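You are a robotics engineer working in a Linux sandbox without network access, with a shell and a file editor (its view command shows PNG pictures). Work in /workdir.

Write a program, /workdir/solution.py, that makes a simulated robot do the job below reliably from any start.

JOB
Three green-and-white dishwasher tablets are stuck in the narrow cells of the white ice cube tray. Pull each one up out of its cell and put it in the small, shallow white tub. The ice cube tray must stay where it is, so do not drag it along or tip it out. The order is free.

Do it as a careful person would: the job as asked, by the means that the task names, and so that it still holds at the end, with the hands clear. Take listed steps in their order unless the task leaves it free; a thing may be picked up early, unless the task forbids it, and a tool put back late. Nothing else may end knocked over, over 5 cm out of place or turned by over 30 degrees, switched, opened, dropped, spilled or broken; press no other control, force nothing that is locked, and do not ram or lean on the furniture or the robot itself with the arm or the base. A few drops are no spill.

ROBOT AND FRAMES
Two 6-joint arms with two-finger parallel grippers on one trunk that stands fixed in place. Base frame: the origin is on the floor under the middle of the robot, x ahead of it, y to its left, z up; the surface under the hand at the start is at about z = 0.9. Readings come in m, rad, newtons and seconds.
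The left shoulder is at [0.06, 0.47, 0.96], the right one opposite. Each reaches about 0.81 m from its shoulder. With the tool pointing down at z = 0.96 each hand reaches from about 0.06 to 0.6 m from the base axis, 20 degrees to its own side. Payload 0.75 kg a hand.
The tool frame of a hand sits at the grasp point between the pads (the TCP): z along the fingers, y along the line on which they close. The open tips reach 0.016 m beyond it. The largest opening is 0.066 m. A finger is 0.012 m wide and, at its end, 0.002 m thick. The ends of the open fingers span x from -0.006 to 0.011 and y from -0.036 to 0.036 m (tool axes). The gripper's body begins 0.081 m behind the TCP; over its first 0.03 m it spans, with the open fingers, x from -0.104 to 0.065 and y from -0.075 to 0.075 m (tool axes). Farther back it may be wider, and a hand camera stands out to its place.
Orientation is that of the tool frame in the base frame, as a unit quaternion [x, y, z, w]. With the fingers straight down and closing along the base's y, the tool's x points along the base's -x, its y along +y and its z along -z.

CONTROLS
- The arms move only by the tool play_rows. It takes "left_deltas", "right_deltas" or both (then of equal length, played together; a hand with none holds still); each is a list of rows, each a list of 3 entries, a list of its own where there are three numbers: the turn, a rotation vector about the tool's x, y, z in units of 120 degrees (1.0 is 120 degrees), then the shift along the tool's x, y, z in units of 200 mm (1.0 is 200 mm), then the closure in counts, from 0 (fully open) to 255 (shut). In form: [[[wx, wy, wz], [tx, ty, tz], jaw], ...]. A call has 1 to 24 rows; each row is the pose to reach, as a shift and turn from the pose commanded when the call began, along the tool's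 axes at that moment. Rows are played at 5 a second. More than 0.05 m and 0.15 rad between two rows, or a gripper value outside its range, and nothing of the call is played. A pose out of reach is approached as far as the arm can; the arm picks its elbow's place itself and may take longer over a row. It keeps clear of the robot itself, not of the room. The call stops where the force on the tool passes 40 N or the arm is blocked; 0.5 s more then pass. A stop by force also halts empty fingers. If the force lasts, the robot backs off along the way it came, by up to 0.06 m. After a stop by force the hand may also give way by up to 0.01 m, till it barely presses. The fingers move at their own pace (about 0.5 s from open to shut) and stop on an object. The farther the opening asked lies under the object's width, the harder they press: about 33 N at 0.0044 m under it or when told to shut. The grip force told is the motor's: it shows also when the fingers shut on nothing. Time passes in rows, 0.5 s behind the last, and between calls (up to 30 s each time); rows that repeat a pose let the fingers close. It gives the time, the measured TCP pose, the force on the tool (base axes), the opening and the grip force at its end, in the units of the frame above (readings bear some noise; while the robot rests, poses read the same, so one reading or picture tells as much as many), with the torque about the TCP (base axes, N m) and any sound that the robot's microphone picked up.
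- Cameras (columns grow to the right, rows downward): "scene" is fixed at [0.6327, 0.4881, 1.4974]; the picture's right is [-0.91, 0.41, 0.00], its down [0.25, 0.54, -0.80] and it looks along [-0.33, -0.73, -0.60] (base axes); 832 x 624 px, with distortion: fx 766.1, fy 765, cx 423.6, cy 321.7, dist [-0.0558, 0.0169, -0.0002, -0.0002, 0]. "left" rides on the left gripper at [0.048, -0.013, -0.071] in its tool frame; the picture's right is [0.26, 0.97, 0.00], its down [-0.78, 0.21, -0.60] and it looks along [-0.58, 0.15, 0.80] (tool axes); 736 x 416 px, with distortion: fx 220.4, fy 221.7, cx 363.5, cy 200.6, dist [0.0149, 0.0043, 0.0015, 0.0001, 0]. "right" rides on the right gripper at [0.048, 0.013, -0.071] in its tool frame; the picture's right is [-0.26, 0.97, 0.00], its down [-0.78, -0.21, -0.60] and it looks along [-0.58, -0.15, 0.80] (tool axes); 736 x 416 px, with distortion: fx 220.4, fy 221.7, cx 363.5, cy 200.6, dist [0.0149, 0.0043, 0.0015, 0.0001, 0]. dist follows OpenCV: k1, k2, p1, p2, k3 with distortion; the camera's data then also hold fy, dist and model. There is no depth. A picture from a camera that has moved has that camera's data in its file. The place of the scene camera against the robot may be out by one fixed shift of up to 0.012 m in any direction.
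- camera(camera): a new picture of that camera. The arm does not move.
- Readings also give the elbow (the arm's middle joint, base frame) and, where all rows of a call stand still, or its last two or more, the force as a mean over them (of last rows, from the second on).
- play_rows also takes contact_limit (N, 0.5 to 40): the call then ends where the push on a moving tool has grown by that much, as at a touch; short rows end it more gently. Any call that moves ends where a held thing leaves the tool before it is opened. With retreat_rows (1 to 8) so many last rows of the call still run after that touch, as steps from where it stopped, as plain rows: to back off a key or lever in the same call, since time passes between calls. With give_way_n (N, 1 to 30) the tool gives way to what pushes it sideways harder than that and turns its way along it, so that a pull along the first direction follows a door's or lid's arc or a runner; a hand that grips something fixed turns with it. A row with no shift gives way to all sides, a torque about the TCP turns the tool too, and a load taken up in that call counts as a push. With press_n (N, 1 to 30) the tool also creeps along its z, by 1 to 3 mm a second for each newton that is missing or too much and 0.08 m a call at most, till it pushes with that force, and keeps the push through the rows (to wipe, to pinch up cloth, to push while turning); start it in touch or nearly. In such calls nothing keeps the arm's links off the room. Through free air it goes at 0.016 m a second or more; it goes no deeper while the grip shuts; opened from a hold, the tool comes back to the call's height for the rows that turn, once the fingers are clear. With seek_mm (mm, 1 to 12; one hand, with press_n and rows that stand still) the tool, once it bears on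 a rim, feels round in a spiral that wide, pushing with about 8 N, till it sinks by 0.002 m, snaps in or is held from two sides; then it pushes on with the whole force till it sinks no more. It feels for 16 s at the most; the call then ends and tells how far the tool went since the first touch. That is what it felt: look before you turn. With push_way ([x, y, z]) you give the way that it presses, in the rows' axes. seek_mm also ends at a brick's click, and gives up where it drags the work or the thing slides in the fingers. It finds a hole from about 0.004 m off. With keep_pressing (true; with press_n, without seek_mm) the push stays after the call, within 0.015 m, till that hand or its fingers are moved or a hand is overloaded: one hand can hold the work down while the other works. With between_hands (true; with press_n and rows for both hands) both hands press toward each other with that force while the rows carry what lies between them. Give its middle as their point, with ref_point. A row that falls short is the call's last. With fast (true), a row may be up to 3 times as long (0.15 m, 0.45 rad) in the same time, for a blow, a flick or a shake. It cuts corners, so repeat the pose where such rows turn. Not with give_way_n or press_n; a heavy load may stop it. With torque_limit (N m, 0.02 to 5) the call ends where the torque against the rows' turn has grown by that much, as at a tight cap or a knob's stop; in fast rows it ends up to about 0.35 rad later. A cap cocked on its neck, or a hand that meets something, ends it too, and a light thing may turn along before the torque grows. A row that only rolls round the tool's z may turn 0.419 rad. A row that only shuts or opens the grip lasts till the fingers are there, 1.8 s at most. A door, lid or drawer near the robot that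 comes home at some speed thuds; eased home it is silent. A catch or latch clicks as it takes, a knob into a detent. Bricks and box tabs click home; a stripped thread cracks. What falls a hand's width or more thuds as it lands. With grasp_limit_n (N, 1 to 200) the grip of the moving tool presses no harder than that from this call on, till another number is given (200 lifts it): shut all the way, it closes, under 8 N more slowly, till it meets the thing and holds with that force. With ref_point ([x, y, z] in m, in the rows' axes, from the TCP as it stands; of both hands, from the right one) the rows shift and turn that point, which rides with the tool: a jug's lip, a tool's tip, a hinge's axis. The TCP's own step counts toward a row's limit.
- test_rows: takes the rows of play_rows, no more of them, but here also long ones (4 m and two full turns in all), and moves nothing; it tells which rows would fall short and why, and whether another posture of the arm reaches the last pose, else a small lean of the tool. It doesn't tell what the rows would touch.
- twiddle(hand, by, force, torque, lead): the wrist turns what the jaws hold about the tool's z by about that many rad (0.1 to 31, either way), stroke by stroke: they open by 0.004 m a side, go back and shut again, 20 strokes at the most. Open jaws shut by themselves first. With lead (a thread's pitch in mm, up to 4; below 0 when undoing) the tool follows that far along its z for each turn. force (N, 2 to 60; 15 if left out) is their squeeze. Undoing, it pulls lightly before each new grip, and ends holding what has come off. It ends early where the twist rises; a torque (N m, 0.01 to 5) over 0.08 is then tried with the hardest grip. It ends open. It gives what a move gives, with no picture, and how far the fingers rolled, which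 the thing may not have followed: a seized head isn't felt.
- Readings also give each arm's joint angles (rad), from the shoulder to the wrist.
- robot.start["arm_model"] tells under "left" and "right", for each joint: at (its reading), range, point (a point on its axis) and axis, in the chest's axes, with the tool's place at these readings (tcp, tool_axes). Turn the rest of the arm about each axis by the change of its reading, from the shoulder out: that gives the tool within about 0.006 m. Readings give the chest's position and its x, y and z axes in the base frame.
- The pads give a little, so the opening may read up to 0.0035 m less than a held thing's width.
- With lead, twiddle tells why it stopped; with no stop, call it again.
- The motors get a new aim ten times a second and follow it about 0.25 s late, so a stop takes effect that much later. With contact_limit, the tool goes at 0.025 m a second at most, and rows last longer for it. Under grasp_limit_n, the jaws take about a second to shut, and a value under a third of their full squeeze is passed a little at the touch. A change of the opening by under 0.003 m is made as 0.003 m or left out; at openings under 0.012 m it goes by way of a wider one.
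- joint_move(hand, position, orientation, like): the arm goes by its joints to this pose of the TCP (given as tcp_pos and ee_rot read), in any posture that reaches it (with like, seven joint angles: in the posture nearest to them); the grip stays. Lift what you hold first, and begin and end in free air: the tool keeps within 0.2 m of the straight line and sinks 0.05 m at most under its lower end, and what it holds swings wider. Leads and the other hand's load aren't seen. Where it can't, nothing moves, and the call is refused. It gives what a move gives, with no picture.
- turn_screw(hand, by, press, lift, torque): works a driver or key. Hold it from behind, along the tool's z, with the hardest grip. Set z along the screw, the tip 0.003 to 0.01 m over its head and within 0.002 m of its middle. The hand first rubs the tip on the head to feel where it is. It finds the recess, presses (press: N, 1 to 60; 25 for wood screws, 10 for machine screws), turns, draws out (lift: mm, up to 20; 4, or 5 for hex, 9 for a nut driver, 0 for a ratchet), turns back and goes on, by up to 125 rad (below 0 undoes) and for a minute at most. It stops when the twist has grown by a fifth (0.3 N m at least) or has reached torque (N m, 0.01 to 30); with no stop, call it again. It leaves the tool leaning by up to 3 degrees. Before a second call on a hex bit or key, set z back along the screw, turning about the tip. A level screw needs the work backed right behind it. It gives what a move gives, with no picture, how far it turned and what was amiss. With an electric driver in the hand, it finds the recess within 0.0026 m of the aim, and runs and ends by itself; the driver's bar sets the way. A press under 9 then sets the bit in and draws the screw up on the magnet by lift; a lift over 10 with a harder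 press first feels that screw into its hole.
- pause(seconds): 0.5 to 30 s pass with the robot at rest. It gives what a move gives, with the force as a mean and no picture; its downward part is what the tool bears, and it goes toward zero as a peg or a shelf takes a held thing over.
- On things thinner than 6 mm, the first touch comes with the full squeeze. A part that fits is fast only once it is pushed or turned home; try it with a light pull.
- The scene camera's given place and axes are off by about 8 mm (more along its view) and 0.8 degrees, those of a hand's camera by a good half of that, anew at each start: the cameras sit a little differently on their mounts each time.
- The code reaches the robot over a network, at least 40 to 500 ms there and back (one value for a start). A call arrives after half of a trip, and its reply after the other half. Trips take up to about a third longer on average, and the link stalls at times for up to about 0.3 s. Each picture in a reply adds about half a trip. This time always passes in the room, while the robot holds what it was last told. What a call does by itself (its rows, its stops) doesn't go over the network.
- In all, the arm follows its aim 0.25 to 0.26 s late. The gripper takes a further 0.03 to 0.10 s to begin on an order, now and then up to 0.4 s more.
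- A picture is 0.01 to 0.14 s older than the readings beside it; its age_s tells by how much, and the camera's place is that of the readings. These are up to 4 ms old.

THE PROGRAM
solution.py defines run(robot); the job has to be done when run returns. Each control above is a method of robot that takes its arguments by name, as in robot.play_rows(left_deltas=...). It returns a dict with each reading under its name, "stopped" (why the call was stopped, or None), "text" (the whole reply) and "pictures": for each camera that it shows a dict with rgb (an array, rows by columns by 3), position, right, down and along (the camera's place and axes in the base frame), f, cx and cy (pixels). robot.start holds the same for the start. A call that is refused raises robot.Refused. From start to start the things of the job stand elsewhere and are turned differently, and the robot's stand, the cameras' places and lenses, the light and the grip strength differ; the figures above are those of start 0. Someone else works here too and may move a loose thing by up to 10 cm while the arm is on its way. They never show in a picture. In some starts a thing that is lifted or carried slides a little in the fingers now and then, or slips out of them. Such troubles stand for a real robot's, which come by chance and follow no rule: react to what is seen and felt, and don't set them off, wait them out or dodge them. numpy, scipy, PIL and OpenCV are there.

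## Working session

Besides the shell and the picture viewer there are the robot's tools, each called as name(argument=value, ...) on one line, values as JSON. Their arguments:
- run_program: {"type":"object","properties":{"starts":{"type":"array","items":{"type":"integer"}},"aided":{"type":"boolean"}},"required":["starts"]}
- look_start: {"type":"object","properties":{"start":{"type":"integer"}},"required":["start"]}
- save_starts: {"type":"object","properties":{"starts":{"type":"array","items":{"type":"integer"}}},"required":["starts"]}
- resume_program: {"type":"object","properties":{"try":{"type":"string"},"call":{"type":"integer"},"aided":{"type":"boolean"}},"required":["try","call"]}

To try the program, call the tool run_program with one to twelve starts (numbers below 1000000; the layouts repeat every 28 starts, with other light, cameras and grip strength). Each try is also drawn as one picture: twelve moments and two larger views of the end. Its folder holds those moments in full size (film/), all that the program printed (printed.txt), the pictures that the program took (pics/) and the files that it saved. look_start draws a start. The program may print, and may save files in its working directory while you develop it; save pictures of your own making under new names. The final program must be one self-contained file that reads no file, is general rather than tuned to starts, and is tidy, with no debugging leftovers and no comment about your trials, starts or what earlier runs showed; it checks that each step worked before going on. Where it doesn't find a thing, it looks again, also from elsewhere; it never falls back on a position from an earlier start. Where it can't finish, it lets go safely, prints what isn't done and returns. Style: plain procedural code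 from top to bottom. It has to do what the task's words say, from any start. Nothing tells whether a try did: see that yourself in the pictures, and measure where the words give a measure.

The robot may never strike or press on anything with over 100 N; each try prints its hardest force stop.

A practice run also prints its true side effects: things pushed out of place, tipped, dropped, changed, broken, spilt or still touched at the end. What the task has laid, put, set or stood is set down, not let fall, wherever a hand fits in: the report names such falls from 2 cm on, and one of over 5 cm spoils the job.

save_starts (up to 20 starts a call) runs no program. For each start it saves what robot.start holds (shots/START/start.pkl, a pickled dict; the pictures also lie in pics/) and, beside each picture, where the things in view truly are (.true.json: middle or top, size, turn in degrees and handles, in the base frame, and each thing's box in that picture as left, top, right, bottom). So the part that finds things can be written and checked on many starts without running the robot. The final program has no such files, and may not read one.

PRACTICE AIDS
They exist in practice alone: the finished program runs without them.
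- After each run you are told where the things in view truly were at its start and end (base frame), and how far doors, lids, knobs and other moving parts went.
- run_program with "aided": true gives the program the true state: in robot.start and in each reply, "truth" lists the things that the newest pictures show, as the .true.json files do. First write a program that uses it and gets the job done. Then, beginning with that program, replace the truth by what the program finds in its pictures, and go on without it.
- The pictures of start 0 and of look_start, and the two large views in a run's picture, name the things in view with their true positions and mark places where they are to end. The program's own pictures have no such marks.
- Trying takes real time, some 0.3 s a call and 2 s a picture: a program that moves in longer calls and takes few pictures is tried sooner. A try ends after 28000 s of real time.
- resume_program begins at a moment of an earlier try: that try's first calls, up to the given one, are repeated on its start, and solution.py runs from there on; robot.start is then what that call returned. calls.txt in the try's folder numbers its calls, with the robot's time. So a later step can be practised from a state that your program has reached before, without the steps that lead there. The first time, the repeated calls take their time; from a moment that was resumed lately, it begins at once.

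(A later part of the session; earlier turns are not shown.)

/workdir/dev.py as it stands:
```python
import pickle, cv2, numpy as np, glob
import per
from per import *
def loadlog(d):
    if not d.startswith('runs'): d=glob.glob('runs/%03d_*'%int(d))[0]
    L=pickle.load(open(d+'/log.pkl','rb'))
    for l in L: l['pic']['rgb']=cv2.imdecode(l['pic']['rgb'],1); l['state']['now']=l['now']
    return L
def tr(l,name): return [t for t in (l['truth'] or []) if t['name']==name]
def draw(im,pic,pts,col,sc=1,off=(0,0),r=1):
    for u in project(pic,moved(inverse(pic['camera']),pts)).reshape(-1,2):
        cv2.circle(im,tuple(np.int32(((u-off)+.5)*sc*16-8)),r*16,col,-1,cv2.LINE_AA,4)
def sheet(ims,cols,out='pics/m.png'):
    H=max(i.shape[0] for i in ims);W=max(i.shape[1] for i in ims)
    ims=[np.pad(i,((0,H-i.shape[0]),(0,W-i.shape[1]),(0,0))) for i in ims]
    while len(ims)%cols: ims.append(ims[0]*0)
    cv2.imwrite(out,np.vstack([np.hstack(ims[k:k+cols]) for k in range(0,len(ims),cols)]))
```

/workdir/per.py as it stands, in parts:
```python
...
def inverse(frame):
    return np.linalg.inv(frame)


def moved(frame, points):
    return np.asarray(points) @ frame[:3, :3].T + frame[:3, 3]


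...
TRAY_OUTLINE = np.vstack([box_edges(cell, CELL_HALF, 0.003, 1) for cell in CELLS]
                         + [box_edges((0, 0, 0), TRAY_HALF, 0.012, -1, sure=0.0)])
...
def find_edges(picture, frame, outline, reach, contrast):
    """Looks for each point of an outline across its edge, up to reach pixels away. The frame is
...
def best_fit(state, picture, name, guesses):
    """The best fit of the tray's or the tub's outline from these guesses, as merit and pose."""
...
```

run_program(starts=[0,1,2,3,4,5,6,7,8,9], aided=true)

```text
start 0: the program ran to its end; ended at 150 s after 91 calls; force stops 0; side effects: none; picture: runs/008_start0/film.png
truly, at the start (base frame, m): dishwasher tablet middle [0.367, -0.041, 0.922], turned -103.0 degrees; tablet tub middle [0.542, 0.056, 0.917], turned -7.0 degrees; dishwasher tablet middle [0.334, -0.103, 0.922], turned -103.0 degrees; dishwasher tablet middle [0.3, -0.165, 0.922], turned -68.0 degrees; ice cube tray middle [0.347, -0.116, 0.916], turned -118.0 degrees; egg cup middle [0.37, 0.25, 0.931], turned -90.0 degrees; hob power key middle [0.304, -0.42, 0.906], slid to -0.0 (shut 0.0, open 0.002); hob minus key middle [0.304, -0.46, 0.906], slid to -0.0 (shut 0.0, open 0.002); hob plus key middle [0.304, -0.5, 0.906], slid to -0.0 (shut 0.0, open 0.002); hob one zone key middle [0.304, -0.56, 0.906], slid to -0.0 (shut 0.0, open 0.002); kettle switch middle [0.64, 0.166, 0.938], turned to -0.0 degrees (shut 0.0, open 14.0); kettle lid middle [0.628, 0.284, 1.078], turned -104.0 degrees; kettle middle [0.631, 0.294, 1.039], turned -104.0 degrees; top narrow drawer middle [0.487, -0.034, 0.739], slid to 0.0 (shut 0.0, open 0.4); saucepan lid middle [0.685, -0.335, 1.021], turned -115.0 degrees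; hob two zone key middle [0.304, -0.6, 0.906], slid to -0.0 (shut 0.0, open 0.002)
truly, at the end (base frame, m): dishwasher tablet middle [0.506, 0.035, 0.917], turned -134.0 degrees; tablet tub middle [0.542, 0.056, 0.917], turned -7.0 degrees; dishwasher tablet middle [0.548, 0.032, 0.917], turned -132.0 degrees; dishwasher tablet middle [0.538, 0.057, 0.917], turned -140.0 degrees; ice cube tray middle [0.344, -0.12, 0.916], turned -118.0 degrees; egg cup middle [0.37, 0.25, 0.931], turned -90.0 degrees; hob power key middle [0.304, -0.42, 0.906], slid to -0.0 (shut 0.0, open 0.002); hob minus key middle [0.304, -0.46, 0.906], slid to -0.0 (shut 0.0, open 0.002); hob plus key middle [0.304, -0.5, 0.906], slid to -0.0 (shut 0.0, open 0.002); cream dishwasher programme dial middle [0.257, 0.305, 0.739], turned to 90.0 degrees (shut 0.0, open 135.0); hob one zone key middle [0.304, -0.56, 0.906], slid to -0.0 (shut 0.0, open 0.002)
truly, parts that move: hob power key slides from 0 (shut) to 2 (open) mm: -0 at the start, -0 to -0 on the way, -0 at the end; hob minus key slides from 0 (shut) to 2 (open) mm: -0 at the start, -0 to -0 on the way, -0 at the end; hob plus key slides from 0 (shut) to 2 (open) mm: -0 at the start, -0 to -0 on the way, -0 at the end; hob one zone key slides from 0 (shut) to 2 (open) mm: -0 at the start, -0 to -0 on the way, -0 at the end; kettle switch turns from 0 (shut) to 14 (open) degrees: -0 at the start, -0 to -0 on the way, -0 at the end; top narrow drawer slides from 0 (shut) to 400 (open) mm: 0 at the start, 0 to 0 on the way, 0 at the end; hob two zone key slides from 0 (shut) to 2 (open) mm: -0 at the start, -0 to -0 on the way, -0 at the end; cream dishwasher programme dial turns from 0 (shut) to 135 (open) degrees: 90 at the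 start, 90 to 90 on the way, 90 at the end
Not done: 2 of 3 tablets are seen in the tub, 0 outside it.
pics 36 attempts 3 stops 0 cpu 30

start 1: the program ran to its end; ended at 109 s after 83 calls; force stops 0; side effects: none; picture: runs/008_start1/film.png
truly, at the start (base frame, m): dishwasher tablet middle [0.424, -0.157, 0.922], turned 82.0 degrees; tablet tub middle [0.581, -0.115, 0.917], turned 42.0 degrees; dishwasher tablet middle [0.402, -0.091, 0.922], turned 82.0 degrees; dishwasher tablet middle [0.38, -0.023, 0.922], turned 79.0 degrees; ice cube tray middle [0.383, -0.091, 0.916], turned 108.0 degrees; hob power key middle [0.304, -0.42, 0.906], slid to -0.0 (shut 0.0, open 0.002); egg cup middle [0.37, 0.25, 0.931], turned -90.0 degrees; hob minus key middle [0.304, -0.46, 0.906], slid to -0.0 (shut 0.0, open 0.002); hob plus key middle [0.304, -0.5, 0.906], slid to -0.0 (shut 0.0, open 0.002); kettle lid middle [0.628, 0.284, 1.078], turned -104.0 degrees; kettle middle [0.63, 0.294, 1.039], turned -104.0 degrees; hob one zone key middle [0.304, -0.56, 0.906], slid to -0.0 (shut 0.0, open 0.002); hob two zone key middle [0.304, -0.6, 0.906], slid to -0.0 (shut 0.0, open 0.002); saucepan lid middle [0.685, -0.335, 1.021], turned -115.0 degrees
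truly, at the end (base frame, m): dishwasher tablet middle [0.607, -0.086, 0.922], turned 127.0 degrees; tablet tub middle [0.581, -0.115, 0.917], turned 42.0 degrees; dishwasher tablet middle [0.58, -0.143, 0.922], turned 124.0 degrees; dishwasher tablet middle [0.556, -0.119, 0.922], turned 124.0 degrees; ice cube tray middle [0.381, -0.089, 0.916], turned 108.0 degrees; egg cup middle [0.37, 0.25, 0.931], turned -90.0 degrees; hob power key middle [0.304, -0.42, 0.906], slid to -0.0 (shut 0.0, open 0.002); hob minus key middle [0.304, -0.46, 0.906], slid to -0.0 (shut 0.0, open 0.002); hob plus key middle [0.304, -0.5, 0.906], slid to -0.0 (shut 0.0, open 0.002); cream dishwasher programme dial middle [0.257, 0.305, 0.739], turned to 90.0 degrees (shut 0.0, open 135.0); hob one zone key middle [0.304, -0.56, 0.906], slid to -0.0 (shut 0.0, open 0.002)
truly, parts that move: hob power key slides from 0 (shut) to 2 (open) mm: -0 at the start, -0 to -0 on the way, -0 at the end; hob minus key slides from 0 (shut) to 2 (open) mm: -0 at the start, -0 to -0 on the way, -0 at the end; hob plus key slides from 0 (shut) to 2 (open) mm: -0 at the start, -0 to -0 on the way, -0 at the end; hob one zone key slides from 0 (shut) to 2 (open) mm: -0 at the start, -0 to -0 on the way, -0 at the end; hob two zone key slides from 0 (shut) to 2 (open) mm: -0 at the start, -0 to -0 on the way, -0 at the end; top narrow drawer slides from 0 (shut) to 400 (open) mm: 0 at the start, 0 to 0 on the way, 0 at the end; kettle switch turns from 0 (shut) to 14 (open) degrees: -0 at the start, -0 to -0 on the way, -0 at the end; cream dishwasher programme dial turns from 0 (shut) to 135 (open) degrees: 90 at the start, 90 to 90 on the way, 90 at the end
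All three tablets are in the tub.
pics 32 attempts 3 stops 0 cpu 16

start 2: the program ran to its end; ended at 180 s after 120 calls; force stops 0; side effects: none; picture: runs/008_start2/film.png
truly, at the start (base frame, m): dishwasher tablet middle [0.325, -0.108, 0.922], turned 8.0 degrees; tablet tub middle [0.563, -0.029, 0.917], turned -86.0 degrees; dishwasher tablet middle [0.374, -0.057, 0.922], turned -14.0 degrees; dishwasher tablet middle [0.422, -0.007, 0.922], turned 8.0 degrees; ice cube tray middle [0.364, -0.041, 0.916], turned 46.0 degrees; egg cup middle [0.37, 0.25, 0.931], turned -90.0 degrees; hob power key middle [0.304, -0.42, 0.906], slid to -0.0 (shut 0.0, open 0.002); hob minus key middle [0.304, -0.46, 0.906], slid to -0.0 (shut 0.0, open 0.002); kettle switch middle [0.64, 0.166, 0.938], turned to -0.0 degrees (shut 0.0, open 14.0); kettle lid middle [0.628, 0.284, 1.078], turned -104.0 degrees; hob plus key middle [0.304, -0.5, 0.906], slid to -0.0 (shut 0.0, open 0.002); kettle middle [0.631, 0.294, 1.039], turned -104.0 degrees; top narrow drawer middle [0.487, -0.034, 0.739], slid to 0.0 (shut 0.0, open 0.4)
truly, at the end (base frame, m): dishwasher tablet middle [0.564, -0.012, 0.922], turned -63.0 degrees; tablet tub middle [0.565, -0.028, 0.917], turned -86.0 degrees; dishwasher tablet middle [0.568, -0.049, 0.922], turned -54.0 degrees; dishwasher tablet middle [0.421, -0.009, 0.922], turned 16.0 degrees; ice cube tray middle [0.363, -0.042, 0.916], turned 46.0 degrees; egg cup middle [0.37, 0.25, 0.931], turned -90.0 degrees; hob power key middle [0.304, -0.42, 0.906], slid to -0.0 (shut 0.0, open 0.002); cream dishwasher programme dial middle [0.257, 0.305, 0.739], turned to 90.0 degrees (shut 0.0, open 135.0)
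truly, parts that move: hob power key slides from 0 (shut) to 2 (open) mm: -0 at the start, -0 to -0 on the way, -0 at the end; hob minus key slides from 0 (shut) to 2 (open) mm: -0 at the start, -0 to -0 on the way, -0 at the end; kettle switch turns from 0 (shut) to 14 (open) degrees: -0 at the start, -0 to -0 on the way, -0 at the end; hob plus key slides from 0 (shut) to 2 (open) mm: -0 at the start, -0 to -0 on the way, -0 at the end; top narrow drawer slides from 0 (shut) to 400 (open) mm: 0 at the start, 0 to 0 on the way, 0 at the end; hob one zone key slides from 0 (shut) to 2 (open) mm: -0 at the start, -0 to -0 on the way, -0 at the end; cream dishwasher programme dial turns from 0 (shut) to 135 (open) degrees: 90 at the start, 90 to 90 on the way, 90 at the end; second narrow drawer slides from 0 (shut) to 400 (open) mm: 0 at the start, 0 to 0 on the way, 0 at the end
Not done: 2 of 3 tablets are seen in the tub, 1 outside it.
pics 51 attempts 9 stops 0 cpu 38

start 3: the program ran to its end; ended at 168 s after 108 calls; force stops 0; side effects: none; picture: runs/008_start3/film.png
truly, at the start (base frame, m): dishwasher tablet middle [0.308, -0.134, 0.922], turned 22.0 degrees; tablet tub middle [0.541, -0.072, 0.917], turned -174.0 degrees; dishwasher tablet middle [0.35, -0.075, 0.922], turned 29.0 degrees; dishwasher tablet middle [0.39, -0.021, 0.922], turned 21.0 degrees; ice cube tray middle [0.337, -0.062, 0.916], turned 54.0 degrees; egg cup middle [0.37, 0.25, 0.931], turned -90.0 degrees; hob power key middle [0.304, -0.42, 0.906], slid to -0.0 (shut 0.0, open 0.002); hob minus key middle [0.304, -0.46, 0.906], slid to -0.0 (shut 0.0, open 0.002); hob plus key middle [0.304, -0.5, 0.906], slid to -0.0 (shut 0.0, open 0.002);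 kettle lid middle [0.628, 0.284, 1.078], turned -104.0 degrees; kettle switch middle [0.64, 0.166, 0.938], turned to -0.0 degrees (shut 0.0, open 14.0); kettle middle [0.63, 0.294, 1.039], turned -104.0 degrees; saucepan lid middle [0.685, -0.335, 1.021], turned -115.0 degrees; hob one zone key middle [0.304, -0.56, 0.906], slid to -0.0 (shut 0.0, open 0.002); top narrow drawer middle [0.487, -0.034, 0.739], slid to 0.0 (shut 0.0, open 0.4); cream dishwasher programme dial middle [0.257, 0.305, 0.739], turned to 90.0 degrees (shut 0.0, open 135.0)
truly, at the end (base frame, m): dishwasher tablet middle [0.526, -0.051, 0.922], turned 135.0 degrees; tablet tub middle [0.542, -0.071, 0.917], turned -174.0 degrees; dishwasher tablet middle [0.524, -0.085, 0.922], turned 136.0 degrees; dishwasher tablet middle [0.389, -0.021, 0.922], turned 31.0 degrees; ice cube tray middle [0.336, -0.063, 0.916], turned 54.0 degrees; egg cup middle [0.37, 0.25, 0.931], turned -90.0 degrees; hob power key middle [0.304, -0.42, 0.906], slid to -0.0 (shut 0.0, open 0.002); hob minus key middle [0.304, -0.46, 0.906], slid to -0.0 (shut 0.0, open 0.002); hob plus key middle [0.304, -0.5, 0.906], slid to -0.0 (shut 0.0, open 0.002); cream dishwasher programme dial middle [0.257, 0.305, 0.739], turned to 90.0 degrees (shut 0.0, open 135.0); hob one zone key middle [0.304, -0.56, 0.906], slid to -0.0 (shut 0.0, open 0.002)
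truly, parts that move: hob power key slides from 0 (shut) to 2 (open) mm: -0 at the start, -0 to -0 on the way, -0 at the end; hob minus key slides from 0 (shut) to 2 (open) mm: -0 at the start, -0 to -0 on the way, -0 at the end; hob plus key slides from 0 (shut) to 2 (open) mm: -0 at the start, -0 to -0 on the way, -0 at the end; kettle switch turns from 0 (shut) to 14 (open) degrees: -0 at the start, -0 to -0 on the way, -0 at the end; hob one zone key slides from 0 (shut) to 2 (open) mm: -0 at the start, -0 to -0 on the way, -0 at the end; top narrow drawer slides from 0 (shut) to 400 (open) mm: 0 at the start, 0 to 0 on the way, 0 at the end; cream dishwasher programme dial turns from 0 (shut) to 135 (open) degrees: 90 at the start, 90 to 90 on the way, 90 at the end; second narrow drawer slides from 0 (shut) to 400 (open) mm: 0 at the start, 0 to 0 on the way, 0 at the end
Not done: 2 of 3 tablets are seen in the tub, 1 outside it.
pics 45 attempts 9 stops 0 cpu 29

start 4: the program ran to its end; ended at 152 s after 110 calls; force stops 0; side effects: none; picture: runs/008_start4/film.png
truly, at the start (base frame, m): dishwasher tablet middle [0.388, 0.062, 0.922], turned -121.0 degrees; tablet tub middle [0.586, -0.096, 0.917], turned -156.0 degrees; dishwasher tablet middle [0.383, -0.008, 0.922], turned -121.0 degrees; dishwasher tablet middle [0.377, -0.079, 0.922], turned -124.0 degrees; ice cube tray middle [0.4, -0.015, 0.916], turned -94.0 degrees; egg cup middle [0.37, 0.2, 0.931], turned -90.0 degrees; hob power key middle [0.304, -0.47, 0.906], slid to -0.0 (shut 0.0, open 0.002); kettle lid middle [0.628, 0.234, 1.078], turned -104.0 degrees; hob minus key middle [0.304, -0.51, 0.906], slid to -0.0 (shut 0.0, open 0.002); kettle middle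 [0.63, 0.244, 1.039], turned -104.0 degrees; kettle switch middle [0.64, 0.116, 0.938], turned to -0.0 degrees (shut 0.0, open 14.0); top narrow drawer middle [0.487, -0.083, 0.739], slid to 0.0 (shut 0.0, open 0.4); hob plus key middle [0.304, -0.55, 0.906], slid to -0.0 (shut 0.0, open 0.002); cream dishwasher programme dial middle [0.257, 0.255, 0.739], turned to 90.0 degrees (shut 0.0, open 135.0); saucepan lid middle [0.685, -0.385, 1.021], turned -115.0 degrees; kettle base middle [0.628, 0.234, 0.911], turned -104.0 degrees
truly, at the end (base frame, m): dishwasher tablet middle [0.387, 0.06, 0.922], turned -97.0 degrees; tablet tub middle [0.589, -0.094, 0.917], turned -156.0 degrees; dishwasher tablet middle [0.584, -0.123, 0.922], turned -67.0 degrees; dishwasher tablet middle [0.575, -0.091, 0.922], turned -66.0 degrees; ice cube tray middle [0.399, -0.016, 0.916], turned -94.0 degrees; egg cup middle [0.37, 0.2, 0.931], turned -90.0 degrees; hob power key middle [0.304, -0.47, 0.906], slid to -0.0 (shut 0.0, open 0.002); cream dishwasher programme dial middle [0.257, 0.255, 0.739], turned to 90.0 degrees (shut 0.0, open 135.0); hob minus key middle [0.304, -0.51, 0.906], slid to -0.0 (shut 0.0, open 0.002); hob plus key middle [0.304, -0.55, 0.906], slid to -0.0 (shut 0.0, open 0.002)
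truly, parts that move: hob power key slides from 0 (shut) to 2 (open) mm: -0 at the start, -0 to -0 on the way, -0 at the end; hob minus key slides from 0 (shut) to 2 (open) mm: -0 at the start, -0 to -0 on the way, -0 at the end; kettle switch turns from 0 (shut) to 14 (open) degrees: -0 at the start, -0 to -0 on the way, -0 at the end; top narrow drawer slides from 0 (shut) to 400 (open) mm: 0 at the start, 0 to 0 on the way, 0 at the end; hob plus key slides from 0 (shut) to 2 (open) mm: -0 at the start, -0 to -0 on the way, -0 at the end; cream dishwasher programme dial turns from 0 (shut) to 135 (open) degrees: 90 at the start, 90 to 90 on the way, 90 at the end; second narrow drawer slides from 0 (shut) to 400 (open) mm: 0 at the start, 0 to 0 on the way, 0 at the end
Not done: 2 of 3 tablets are seen in the tub, 1 outside it.
pics 46 attempts 9 stops 0 cpu 28

start 5: the program ran to its end; ended at 34 s after 17 calls; force stops 0; side effects: none; picture: runs/008_start5/film.png
truly, at the start (base frame, m): dishwasher tablet middle [0.37, -0.112, 0.922], turned 58.0 degrees; tablet tub middle [0.567, 0.024, 0.917], turned -32.0 degrees; dishwasher tablet middle [0.349, -0.046, 0.922], turned 58.0 degrees; dishwasher tablet middle [0.328, 0.022, 0.922], turned 59.0 degrees; ice cube tray middle [0.33, -0.046, 0.916], turned 108.0 degrees; egg cup middle [0.37, 0.25, 0.931], turned -90.0 degrees; hob power key middle [0.304, -0.42, 0.906], slid to -0.0 (shut 0.0, open 0.002); hob minus key middle [0.304, -0.46, 0.906], slid to -0.0 (shut 0.0, open 0.002); kettle lid middle [0.628, 0.284, 1.078], turned -104.0 degrees; kettle switch middle [0.64, 0.166, 0.938], turned to -0.0 degrees (shut 0.0, open 14.0); kettle middle [0.631, 0.294, 1.039],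 turned -104.0 degrees; hob plus key middle [0.304, -0.5, 0.906], slid to -0.0 (shut 0.0, open 0.002); cream dishwasher programme dial middle [0.257, 0.305, 0.739], turned to 90.0 degrees (shut 0.0, open 135.0)
truly, at the end (base frame, m): dishwasher tablet middle [0.37, -0.112, 0.922], turned 58.0 degrees; tablet tub middle [0.567, 0.024, 0.917], turned -32.0 degrees; dishwasher tablet middle [0.349, -0.046, 0.922], turned 58.0 degrees; dishwasher tablet middle [0.328, 0.022, 0.922], turned 59.0 degrees; ice cube tray middle [0.33, -0.046, 0.916], turned 108.0 degrees; egg cup middle [0.37, 0.25, 0.931], turned -90.0 degrees; hob power key middle [0.304, -0.42, 0.906], slid to -0.0 (shut 0.0, open 0.002); hob minus key middle [0.304, -0.46, 0.906], slid to -0.0 (shut 0.0, open 0.002); hob plus key middle [0.304, -0.5, 0.906], slid to -0.0 (shut 0.0, open 0.002); cream dishwasher programme dial middle [0.257, 0.305, 0.739], turned to 90.0 degrees (shut 0.0, open 135.0); hob one zone key middle [0.304, -0.56, 0.906], slid to -0.0 (shut 0.0, open 0.002)
truly, parts that move: hob power key slides from 0 (shut) to 2 (open) mm: -0 at the start, -0 to -0 on the way, -0 at the end; hob minus key slides from 0 (shut) to 2 (open) mm: -0 at the start, -0 to -0 on the way, -0 at the end; kettle switch turns from 0 (shut) to 14 (open) degrees: -0 at the start, -0 to -0 on the way, -0 at the end; hob plus key slides from 0 (shut) to 2 (open) mm: -0 at the start, -0 to -0 on the way, -0 at the end; cream dishwasher programme dial turns from 0 (shut) to 135 (open) degrees: 90 at the start, 90 to 90 on the way, 90 at the end; hob one zone key slides from 0 (shut) to 2 (open) mm: -0 at the start, -0 to -0 on the way, -0 at the end; cream dishwasher start button slides from 0 (shut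) to 2 (open) mm: -0 at the start, -0 to -0 on the way, -0 at the end; top narrow drawer slides from 0 (shut) to 400 (open) mm: 0 at the start, 0 to 0 on the way, 0 at the end
Not done: 0 of 3 tablets are seen in the tub, 0 outside it.
pics 7 attempts 0 stops 0 cpu 10

start 6: the program ran to its end; ended at 130 s after 80 calls; force stops 0; side effects: none; picture: runs/008_start6/film.png
truly, at the start (base frame, m): dishwasher tablet middle [0.303, -0.009, 0.922], turned -114.0 degrees; tablet tub middle [0.543, -0.006, 0.917], turned 165.0 degrees; dishwasher tablet middle [0.306, -0.079, 0.922], turned -114.0 degrees; dishwasher tablet middle [0.309, -0.15, 0.922], turned -117.0 degrees; ice cube tray middle [0.324, -0.084, 0.916], turned -87.0 degrees; egg cup middle [0.37, 0.2, 0.931], turned -90.0 degrees; hob power key middle [0.304, -0.47, 0.906], slid to -0.0 (shut 0.0, open 0.002); kettle lid middle [0.628, 0.234, 1.078], turned -104.0 degrees; kettle middle [0.631, 0.244, 1.039], turned -104.0 degrees; hob minus key middle [0.304, -0.51, 0.906], slid to -0.0 (shut 0.0, open 0.002); kettle switch middle [0.64, 0.116, 0.938], turned to -0.0 degrees (shut 0.0, open 14.0); hob plus key middle [0.304, -0.55, 0.906], slid to -0.0 (shut 0.0, open 0.002); kettle base middle [0.628, 0.234, 0.911], turned -104.0 degrees
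truly, at the end (base frame, m): dishwasher tablet middle [0.505, 0.004, 0.922], turned -40.0 degrees; tablet tub middle [0.522, -0.005, 0.917], turned 162.0 degrees; dishwasher tablet middle [0.552, -0.01, 0.922], turned -39.0 degrees; dishwasher tablet middle [0.527, -0.005, 0.922], turned -34.0 degrees; ice cube tray middle [0.322, -0.09, 0.916], turned -87.0 degrees; egg cup middle [0.37, 0.2, 0.931], turned -90.0 degrees; hob power key middle [0.304, -0.47, 0.906], slid to -0.0 (shut 0.0, open 0.002); cream dishwasher programme dial middle [0.257, 0.255, 0.739], turned to 90.0 degrees (shut 0.0, open 135.0); hob minus key middle [0.304, -0.51, 0.906], slid to -0.0 (shut 0.0, open 0.002); hob plus key middle [0.304, -0.55, 0.906], slid to -0.0 (shut 0.0, open 0.002)
truly, parts that move: hob power key slides from 0 (shut) to 2 (open) mm: -0 at the start, -0 to -0 on the way, -0 at the end; hob minus key slides from 0 (shut) to 2 (open) mm: -0 at the start, -0 to -0 on the way, -0 at the end; kettle switch turns from 0 (shut) to 14 (open) degrees: -0 at the start, -0 to -0 on the way, -0 at the end; hob plus key slides from 0 (shut) to 2 (open) mm: -0 at the start, -0 to -0 on the way, -0 at the end; top narrow drawer slides from 0 (shut) to 400 (open) mm: 0 at the start, 0 to 0 on the way, 0 at the end; cream dishwasher programme dial turns from 0 (shut) to 135 (open) degrees: 90 at the start, 90 to 90 on the way, 90 at the end; second narrow drawer slides from 0 (shut) to 400 (open) mm: 0 at the start, 0 to 0 on the way, 0 at the end
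All three tablets are in the tub.
pics 32 attempts 3 stops 0 cpu 15

start 7: the program ran to its end; ended at 103 s after 76 calls; force stops 0; side effects: none; picture: runs/008_start7/film.png
truly, at the start (base frame, m): dishwasher tablet middle [0.317, 0.036, 0.922], turned -92.0 degrees; tablet tub middle [0.569, -0.098, 0.917], turned 157.0 degrees; dishwasher tablet middle [0.345, -0.028, 0.922], turned -92.0 degrees; dishwasher tablet middle [0.374, -0.093, 0.922], turned -95.0 degrees; ice cube tray middle [0.364, -0.026, 0.916], turned -66.0 degrees; egg cup middle [0.37, 0.25, 0.931], turned -90.0 degrees; hob power key middle [0.304, -0.42, 0.906], slid to -0.0 (shut 0.0, open 0.002); hob minus key middle [0.304, -0.46, 0.906], slid to -0.0 (shut 0.0, open 0.002); hob plus key middle [0.304, -0.5, 0.906], slid to -0.0 (shut 0.0, open 0.002); kettle lid middle [0.628, 0.284, 1.078], turned -104.0 degrees; kettle switch middle [0.64, 0.166, 0.938], turned to -0.0 degrees (shut 0.0, open 14.0); kettle middle [0.631, 0.294, 1.039], turned -104.0 degrees; saucepan lid middle [0.685, -0.335, 1.021], turned -115.0 degrees; top narrow drawer middle [0.487, -0.034, 0.739], slid to 0.0 (shut 0.0, open 0.4); cream dishwasher programme dial middle [0.257, 0.305, 0.739], turned to 90.0 degrees (shut 0.0, open 135.0)
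truly, at the end (base frame, m): dishwasher tablet middle [0.545, -0.098, 0.922], turned -51.0 degrees; tablet tub middle [0.569, -0.098, 0.917], turned 157.0 degrees; dishwasher tablet middle [0.59, -0.114, 0.922], turned -52.0 degrees; dishwasher tablet middle [0.585, -0.094, 0.922], turned -53.0 degrees; ice cube tray middle [0.363, -0.028, 0.916], turned -66.0 degrees; egg cup middle [0.37, 0.25, 0.931], turned -90.0 degrees; hob power key middle [0.304, -0.42, 0.906], slid to -0.0 (shut 0.0, open 0.002); hob minus key middle [0.304, -0.46, 0.906], slid to -0.0 (shut 0.0, open 0.002); hob plus key middle [0.304, -0.5, 0.906], slid to -0.0 (shut 0.0, open 0.002); cream dishwasher programme dial middle [0.257, 0.305, 0.739], turned to 90.0 degrees (shut 0.0, open 135.0); hob one zone key middle [0.304, -0.56, 0.906], slid to -0.0 (shut 0.0, open 0.002)
truly, parts that move: hob power key slides from 0 (shut) to 2 (open) mm: -0 at the start, -0 to -0 on the way, -0 at the end; hob minus key slides from 0 (shut) to 2 (open) mm: -0 at the start, -0 to -0 on the way, -0 at the end; hob plus key slides from 0 (shut) to 2 (open) mm: -0 at the start, -0 to -0 on the way, -0 at the end; kettle switch turns from 0 (shut) to 14 (open) degrees: -0 at the start, -0 to -0 on the way, -0 at the end; top narrow drawer slides from 0 (shut) to 400 (open) mm: 0 at the start, 0 to 0 on the way, 0 at the end; cream dishwasher programme dial turns from 0 (shut) to 135 (open) degrees: 90 at the start, 90 to 90 on the way, 90 at the end; hob one zone key slides from 0 (shut) to 2 (open) mm: -0 at the start, -0 to -0 on the way, -0 at the end; second narrow drawer slides from 0 (shut) to 400 (open) mm: 0 at the start, 0 to 0 on the way, 0 at the end
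All three tablets are in the tub.
pics 29 attempts 3 stops 0 cpu 15

start 8: the program ran to its end; ended at 103 s after 71 calls; force stops 0; side effects: none; picture: runs/008_start8/film.png
truly, at the start (base frame, m): dishwasher tablet middle [0.421, -0.08, 0.922], turned 96.0 degrees; tablet tub middle [0.577, 0.03, 0.917], turned 16.0 degrees; dishwasher tablet middle [0.365, -0.036, 0.922], turned 96.0 degrees; dishwasher tablet middle [0.31, 0.008, 0.922], turned 112.0 degrees; ice cube tray middle [0.35, -0.047, 0.916], turned 142.0 degrees; egg cup middle [0.37, 0.2, 0.931], turned -90.0 degrees; hob power key middle [0.304, -0.47, 0.906], slid to -0.0 (shut 0.0, open 0.002); kettle lid middle [0.628, 0.234, 1.078], turned -104.0 degrees; kettle middle [0.631, 0.244, 1.039], turned -104.0 degrees; hob minus key middle [0.304, -0.51, 0.906], slid to -0.0 (shut 0.0, open 0.002); kettle switch middle [0.64, 0.116, 0.938], turned to -0.0 degrees (shut 0.0, open 14.0); cream dishwasher programme dial middle [0.257, 0.255, 0.739], turned to 90.0 degrees (shut 0.0, open 135.0); top narrow drawer middle [0.487, -0.084, 0.739], slid to 0.0 (shut 0.0, open 0.4); hob plus key middle [0.304, -0.55, 0.906], slid to -0.0 (shut 0.0, open 0.002); kettle base middle [0.628, 0.234, 0.911], turned -104.0 degrees; saucepan lid middle [0.685, -0.385, 1.021], turned -115.0 degrees
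truly, at the end (base frame, m): dishwasher tablet middle [0.596, 0.029, 0.917], turned -136.0 degrees; tablet tub middle [0.577, 0.03, 0.917], turned 16.0 degrees; dishwasher tablet middle [0.54, 0.031, 0.917], turned -136.0 degrees; dishwasher tablet middle [0.553, -0.001, 0.917], turned -138.0 degrees; ice cube tray middle [0.348, -0.046, 0.916], turned 142.0 degrees; egg cup middle [0.37, 0.2, 0.931], turned -90.0 degrees; hob power key middle [0.304, -0.47, 0.906], slid to -0.0 (shut 0.0, open 0.002); cream dishwasher programme dial middle [0.257, 0.255, 0.739], turned to 90.0 degrees (shut 0.0, open 135.0); hob minus key middle [0.304, -0.51, 0.906], slid to -0.0 (shut 0.0, open 0.002); hob plus key middle [0.304, -0.55, 0.906], slid to -0.0 (shut 0.0, open 0.002)
truly, parts that move: hob power key slides from 0 (shut) to 2 (open) mm: -0 at the start, -0 to -0 on the way, -0 at the end; hob minus key slides from 0 (shut) to 2 (open) mm: -0 at the start, -0 to -0 on the way, -0 at the end; kettle switch turns from 0 (shut) to 14 (open) degrees: -0 at the start, -0 to -0 on the way, -0 at the end; cream dishwasher programme dial turns from 0 (shut) to 135 (open) degrees: 90 at the start, 90 to 90 on the way, 90 at the end; top narrow drawer slides from 0 (shut) to 400 (open) mm: 0 at the start, 0 to 0 on the way, 0 at the end; hob plus key slides from 0 (shut) to 2 (open) mm: -0 at the start, -0 to -0 on the way, -0 at the end; second narrow drawer slides from 0 (shut) to 400 (open) mm: 0 at the start, 0 to 0 on the way, 0 at the end
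All three tablets are in the tub.
pics 27 attempts 3 stops 0 cpu 15

start 9: the program ran to its end; ended at 112 s after 74 calls; force stops 0; side effects: none; picture: runs/008_start9/film.png
truly, at the start (base frame, m): dishwasher tablet middle [0.415, -0.136, 0.922], turned 65.0 degrees; tablet tub middle [0.543, 0.035, 0.917], turned 1.0 degrees; dishwasher tablet middle [0.414, -0.066, 0.922], turned 65.0 degrees; dishwasher tablet middle [0.413, 0.005, 0.922], turned 62.0 degrees; ice cube tray middle [0.396, -0.061, 0.916], turned 91.0 degrees; egg cup middle [0.37, 0.25, 0.931], turned -90.0 degrees; hob power key middle [0.304, -0.42, 0.906], slid to -0.0 (shut 0.0, open 0.002); hob minus key middle [0.304, -0.46, 0.906], slid to -0.0 (shut 0.0, open 0.002); hob plus key middle [0.304, -0.5, 0.906], slid to -0.0 (shut 0.0, open 0.002); kettle lid middle [0.628, 0.284, 1.078], turned -104.0 degrees; kettle middle [0.631, 0.294, 1.039], turned -104.0 degrees; kettle switch middle [0.64, 0.166, 0.938], turned to -0.0 degrees (shut 0.0, open 14.0); saucepan lid middle [0.685, -0.335, 1.021], turned -115.0 degrees; cream dishwasher programme dial middle [0.257, 0.305, 0.739], turned to 90.0 degrees (shut 0.0, open 135.0); hob one zone key middle [0.304, -0.56, 0.906], slid to -0.0 (shut 0.0, open 0.002); saucepan middle [0.65, -0.41, 0.955], turned -115.0 degrees
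truly, at the end (base frame, m): dishwasher tablet middle [0.549, 0.018, 0.917], turned -132.0 degrees; tablet tub middle [0.543, 0.041, 0.917], turned 1.0 degrees; dishwasher tablet middle [0.528, 0.046, 0.922], turned 151.0 degrees; dishwasher tablet middle [0.542, 0.036, 0.922], turned 149.0 degrees; ice cube tray middle [0.393, -0.071, 0.916], turned 91.0 degrees; egg cup middle [0.37, 0.25, 0.931], turned -90.0 degrees; hob power key middle [0.304, -0.42, 0.906], slid to -0.0 (shut 0.0, open 0.002); hob minus key middle [0.304, -0.46, 0.906], slid to -0.0 (shut 0.0, open 0.002); hob plus key middle [0.304, -0.5, 0.906], slid to -0.0 (shut 0.0, open 0.002); cream dishwasher programme dial middle [0.257, 0.305, 0.739], turned to 90.0 degrees (shut 0.0, open 135.0); hob one zone key middle [0.304, -0.56, 0.906], slid to -0.0 (shut 0.0, open 0.002)
truly, parts that move: hob power key slides from 0 (shut) to 2 (open) mm: -0 at the start, -0 to -0 on the way, -0 at the end; hob minus key slides from 0 (shut) to 2 (open) mm: -0 at the start, -0 to -0 on the way, -0 at the end; hob plus key slides from 0 (shut) to 2 (open) mm: -0 at the start, -0 to -0 on the way, -0 at the end; kettle switch turns from 0 (shut) to 14 (open) degrees: -0 at the start, -0 to -0 on the way, -0 at the end; cream dishwasher programme dial turns from 0 (shut) to 135 (open) degrees: 90 at the start, 90 to 90 on the way, 90 at the end; hob one zone key slides from 0 (shut) to 2 (open) mm: -0 at the start, -0 to -0 on the way, -0 at the end; top narrow drawer slides from 0 (shut) to 400 (open) mm: 0 at the start, 0 to 0 on the way, 0 at the end; second narrow drawer slides from 0 (shut) to 400 (open) mm: 0 at the start, 0 to 0 on the way, 0 at the end
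All three tablets are in the tub.
pics 29 attempts 3 stops 0 cpu 15
```

```bash
cd /workdir
for s in 2 3 4; do echo == $s; grep -A9 'attempt 2' runs/008_start$s/notes.txt; done; echo == 5; cat runs/008_start5/notes.txt; for s in 0 6 9; do echo == $s; grep -E 'close|lift|shut|attempt' runs/008_start$s/notes.txt | cut -c1-70; done; grep -h -E 'TEXT|STOP' runs/008*/notes.txt | cut -c1-150| sort | uniq -c | head
```

```text
== 2
[22] attempt 2 right [419.  -21.8 922. ] [np.float64(0.58), 0.6]
[23] locate tray right 0.05 0.9
[23] close 0 0.04 [-32.5 -13.1  68.3] 5.9 0.026
[24] locate tray right 0 0.714
[24] close 1 0.04 [-2.  -1.8 42. ] 0.929 0.026
[25] locate tray right 0 0.521
[25] locate tray right 0.05 0.521
[25] locate tray right 0.15 0.521
[26] locate tray scene 0.05 0.982
[26] locate tub scene 0.05 0.843
== 3
[20] attempt 2 right [393.9 -18.7 922. ] [np.float64(0.53), np.float64(0.61)]
[21] locate tray right 0.05 0.764
[21] close 0 0.04 [-16.7   0.8  68.4] 0.835 0.026
[22] locate tray right 0 0.648
[22] close 1 0.04 [ 2.2 -0.1 43.7] 0.466 0.026
[23] locate tray right 0 0.448
[23] locate tray right 0.05 0.448
[23] locate tray right 0.15 0.448
[24] locate tray scene 0.05 0.801
[24] locate tub scene 0.05 0.847
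== 4
[24] attempt 2 right [383.5  48.4 922. ] [np.float64(0.81), 2.34]
[25] locate tray right 0.05 0.864
[25] close 0 0.04 [-34.9  15.4  68.8] 6.56 0.026
[26] locate tray right 0 0.575
[26] locate tray right 0.05 0.578
[26] locate tray right 0.15 0.575
[27] locate tray scene 0.05 0.982
[27] locate tub scene 0.05 0.977
[27] survey scene [True, True] 1 2
[27] attempt 3 right [383.5  48.4 922. ] [np.float64(0.79), 2.34]
== 5
[0] locate tray scene 0.33 0.861
[0] locate tub scene 0.33 0.338
[0] mount right 0.926
[1] locate tray right 0.05 0.863
[1] locate tub right 0.33 0.21
[2] locate tray right 0.05 0.0363
[2] locate tray right 0.33 0.217
[2] locate tub right 0.33 0.334
[3] locate tray right 0.05 0.0604
[3] locate tray right 0.33 0.218
[3] locate tub right 0.33 0.371
[3] mount left 0.852
[4] locate tray left 0.05 0.62
[4] locate tub left 0.33 0
[5] locate tray left 0.05 0.174
[5] locate tray left 0.33 0.174
[5] locate tub left 0.33 0.201
[6] locate tray left 0.05 0.104
[6] locate tray left 0.33 0.194
[6] locate tub left 0.33 0.38
== 0
[0] attempt 0 right [364.6 -41.2 922. ] [0.5, 0.6, 0.5, np.float64(0.8
[1] close 0 0.04 [-14.6  -0.3  73.9] 3.89 0.015
[2] close 1 0.04 [-0.2  1.1 21.6] 0.861 0.015
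[3] close 2 0.04 [1.1 1.2 4.8] 0.726 0.015
[4] close 3 0.04 [ 1.2  1.5 -0.2] 0.753 0.015
[4] shut 0.014 19.1
[5] lift [-1.8 -2.9  9.1] [-0.8 -0.9]
[9] attempt 1 right [ 331.5 -103.5  922. ] [0.5, np.float64(0.81), 0.5
[10] close 0 0.04 [-13.6  -3.6  64.7] 1.1 0.015
[11] close 1 0.04 [-0.2  2.3 21.4] 1.02 0.015
[12] close 2 0.04 [ 1.8 -0.2 17.2] 0.465 0.015
[13] close 3 0.04 [1.5 0.2 5.6] 0.428 0.015
[14] close 4 0.04 [-0.3  1.9  0.3] 0.411 0.015
[14] shut 0.014 18.1
[15] lift [-3.9 -4.1  4. ] [-1.1 -1.1]
[19] attempt 2 right [ 297.5 -167.5  922. ] [0.5, np.float64(1.16)]
[20] close 0 0.04 [-14.1  -6.7  66.8] 1.36 0.015
[21] close 1 0.04 [ 1.1  3.2 47.4] 1.1 0.015
[22] close 2 0.04 [ 0.6 -0.4 18.2] 0.462 0.015
[23] close 3 0.04 [ 0.7 -0.5  4.3] 0.448 0.015
[24] close 4 0.04 [0.9 0.3 0.3] 0.486 0.015
[24] shut 0.014 17.4
[25] lift [-2.6 -3.   7. ] [-1.3 -1.9]
== 6
[0] attempt 0 right [298.9  -9.8 922. ] [0.5, 0.6, 0.5, np.float64(0.8
[1] close 0 0.04 [-18.5   2.9  77.7] 4.06 0.015
[2] close 1 0.04 [-2.7  1.3 41.9] 0.464 0.015
[3] close 2 0.04 [ 3.7  2.9 20. ] 0.454 0.015
[4] close 3 0.04 [ 1.4 -2.6  9.6] 0.938 0.015
[5] close 4 0.04 [-1.6  0.1  8.3] 0.656 0.015
[6] close 5 0.04 [0.4 0.4 1.5] 0.461 0.015
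[6] shut 0.0141 19.1
[7] lift [-2.1 -3.1  8.9] [0.2 0.2]
[11] attempt 1 right [299.8 -80.3 922. ] [0.5, np.float64(0.83), 0.5, 
[12] close 0 0.04 [-22.3  -0.9  67. ] 2.06 0.015
[13] close 1 0.04 [-0.2  3.3 48.6] 0.848 0.015
[14] close 2 0.04 [ 1.7  0.6 15.3] 0.388 0.015
[15] close 3 0.04 [-0.3  1.4  7.7] 0.452 0.015
[16] close 4 0.04 [ 1.5  1.  -0.2] 0.48 0.015
[16] shut 0.0141 18.8
[17] lift [-3.2 -4.7  3.2] [-1.1 -1.8]
[21] attempt 2 right [ 301.6 -153.6  922. ] [0.5, np.float64(1.14)]
[22] close 0 0.04 [-24.2   1.8  66.5] 1.74 0.015
[23] close 1 0.04 [ 2.6  2.5 48.5] 1.15 0.015
[24] close 2 0.04 [ 2.3 -0.3 18.6] 0.307 0.015
[25] close 3 0.04 [ 2.1 -0.2  4.9] 0.286 0.015
[26] close 4 0.04 [2.4 0.3 0.2] 0.364 0.015
[26] shut 0.0141 19.4
[27] lift [-3.7 -4.5  3.6] [0. 0.]
== 9
[0] attempt 0 right [428.1 -67.4 922. ] [np.float64(0.64), np.float64(
[1] close 0 0.04 [  3.5 -13.5  71.2] 3.06 0.015
[2] close 1 0.04 [ 3.5  0.4 21.3] 0.129 0.015
[3] close 2 0.04 [-2.5  0.3  7.9] 0.93 0.015
[4] close 3 0.04 [-3.9 -0.1 -3.5] 1.25 0.015
[4] shut 0.0187 21.9
[5] lift [ 1.   1.3 22.5] [-2.1 -2.2]
[9] attempt 1 right [ 427.1 -136.   922. ] [np.float64(0.62), np.float
[10] close 0 0.04 [ 7.5 -6.5 68.9] 3.39 0.015
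[11] close 1 0.04 [ 2.3 -1.1 15.5] 0.577 0.015
[12] close 2 0.04 [ 2.4 -1.   7.7] 0.295 0.015
[13] close 3 0.04 [ 0.4 -0.9  2.1] 0.161 0.015
[14] close 4 0.04 [ 2.8 -0.1  1.1] 0.261 0.015
[14] shut 0.0141 21.9
[15] lift [-1.5 -1.6 10.6] [-0.5 -0.8]
[19] attempt 2 right [424.7   4.2 922. ] [np.float64(0.62), np.float64
[20] close 0 0.04 [ -1.2 -17.   68.8] 2.68 0.015
[21] close 1 0.04 [ 1.1 -1.8 42.4] 0.497 0.015
[22] close 2 0.04 [2.6 1.1 8. ] 0.849 0.015
[23] close 3 0.04 [ 0.6  1.5 -1.3] 0.844 0.015
[23] shut 0.0142 22.1
[24] lift [-1.5 -0.8 19.1] [0. 0.]
```

```bash
cd /workdir && cat > t15.py <<'EOF'
from dev import *
import sys
ims=[]
for d,i in [('2',24),('2',25),('3',23),('4',26)]:
    l=loadlog('runs/008_start'+d)[i];p=l['pic'];st=l['state']
    m,F=best_fit(st,p,'tray',[st['tray']]);sc=1.5;off=(100,0)
    im=cv2.resize(p['rgb'][0:330,100:640,::-1],None,fx=sc,fy=sc,interpolation=cv2.INTER_CUBIC)
    px,ac,sh,w,shown=find_edges(p,inverse(p['camera'])@F,TRAY_OUTLINE,2,0.05);ok=(w>.3)&(abs(sh)<1);print(m,ok.sum()/shown.sum(),shown.mean())
    P=moved(F,TRAY_OUTLINE[:,:3]);draw(im,p,P[ok],(0,200,0),sc,off);draw(im,p,P[~ok&shown],(0,0,255),sc,off);ims.append(im)
sheet(ims,2)
L=loadlog('runs/008_start5')
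sheet([l['pic']['rgb'][:,:,::-1] if l['cam']!='scene' else l['pic']['rgb'][200:616,:736,::-1] for l in L[:6]],2,'pics/m2.png')
EOF
python3 t15.py
```

```text
0.7135356772551608 0.896551724137931 0.4223300970873786
0.5214168263843069 0.7577092511013216 0.3673139158576052
0.4481959761627968 0.669683257918552 0.35760517799352753
0.5753867261549419 0.8597285067873304 0.35760517799352753
```

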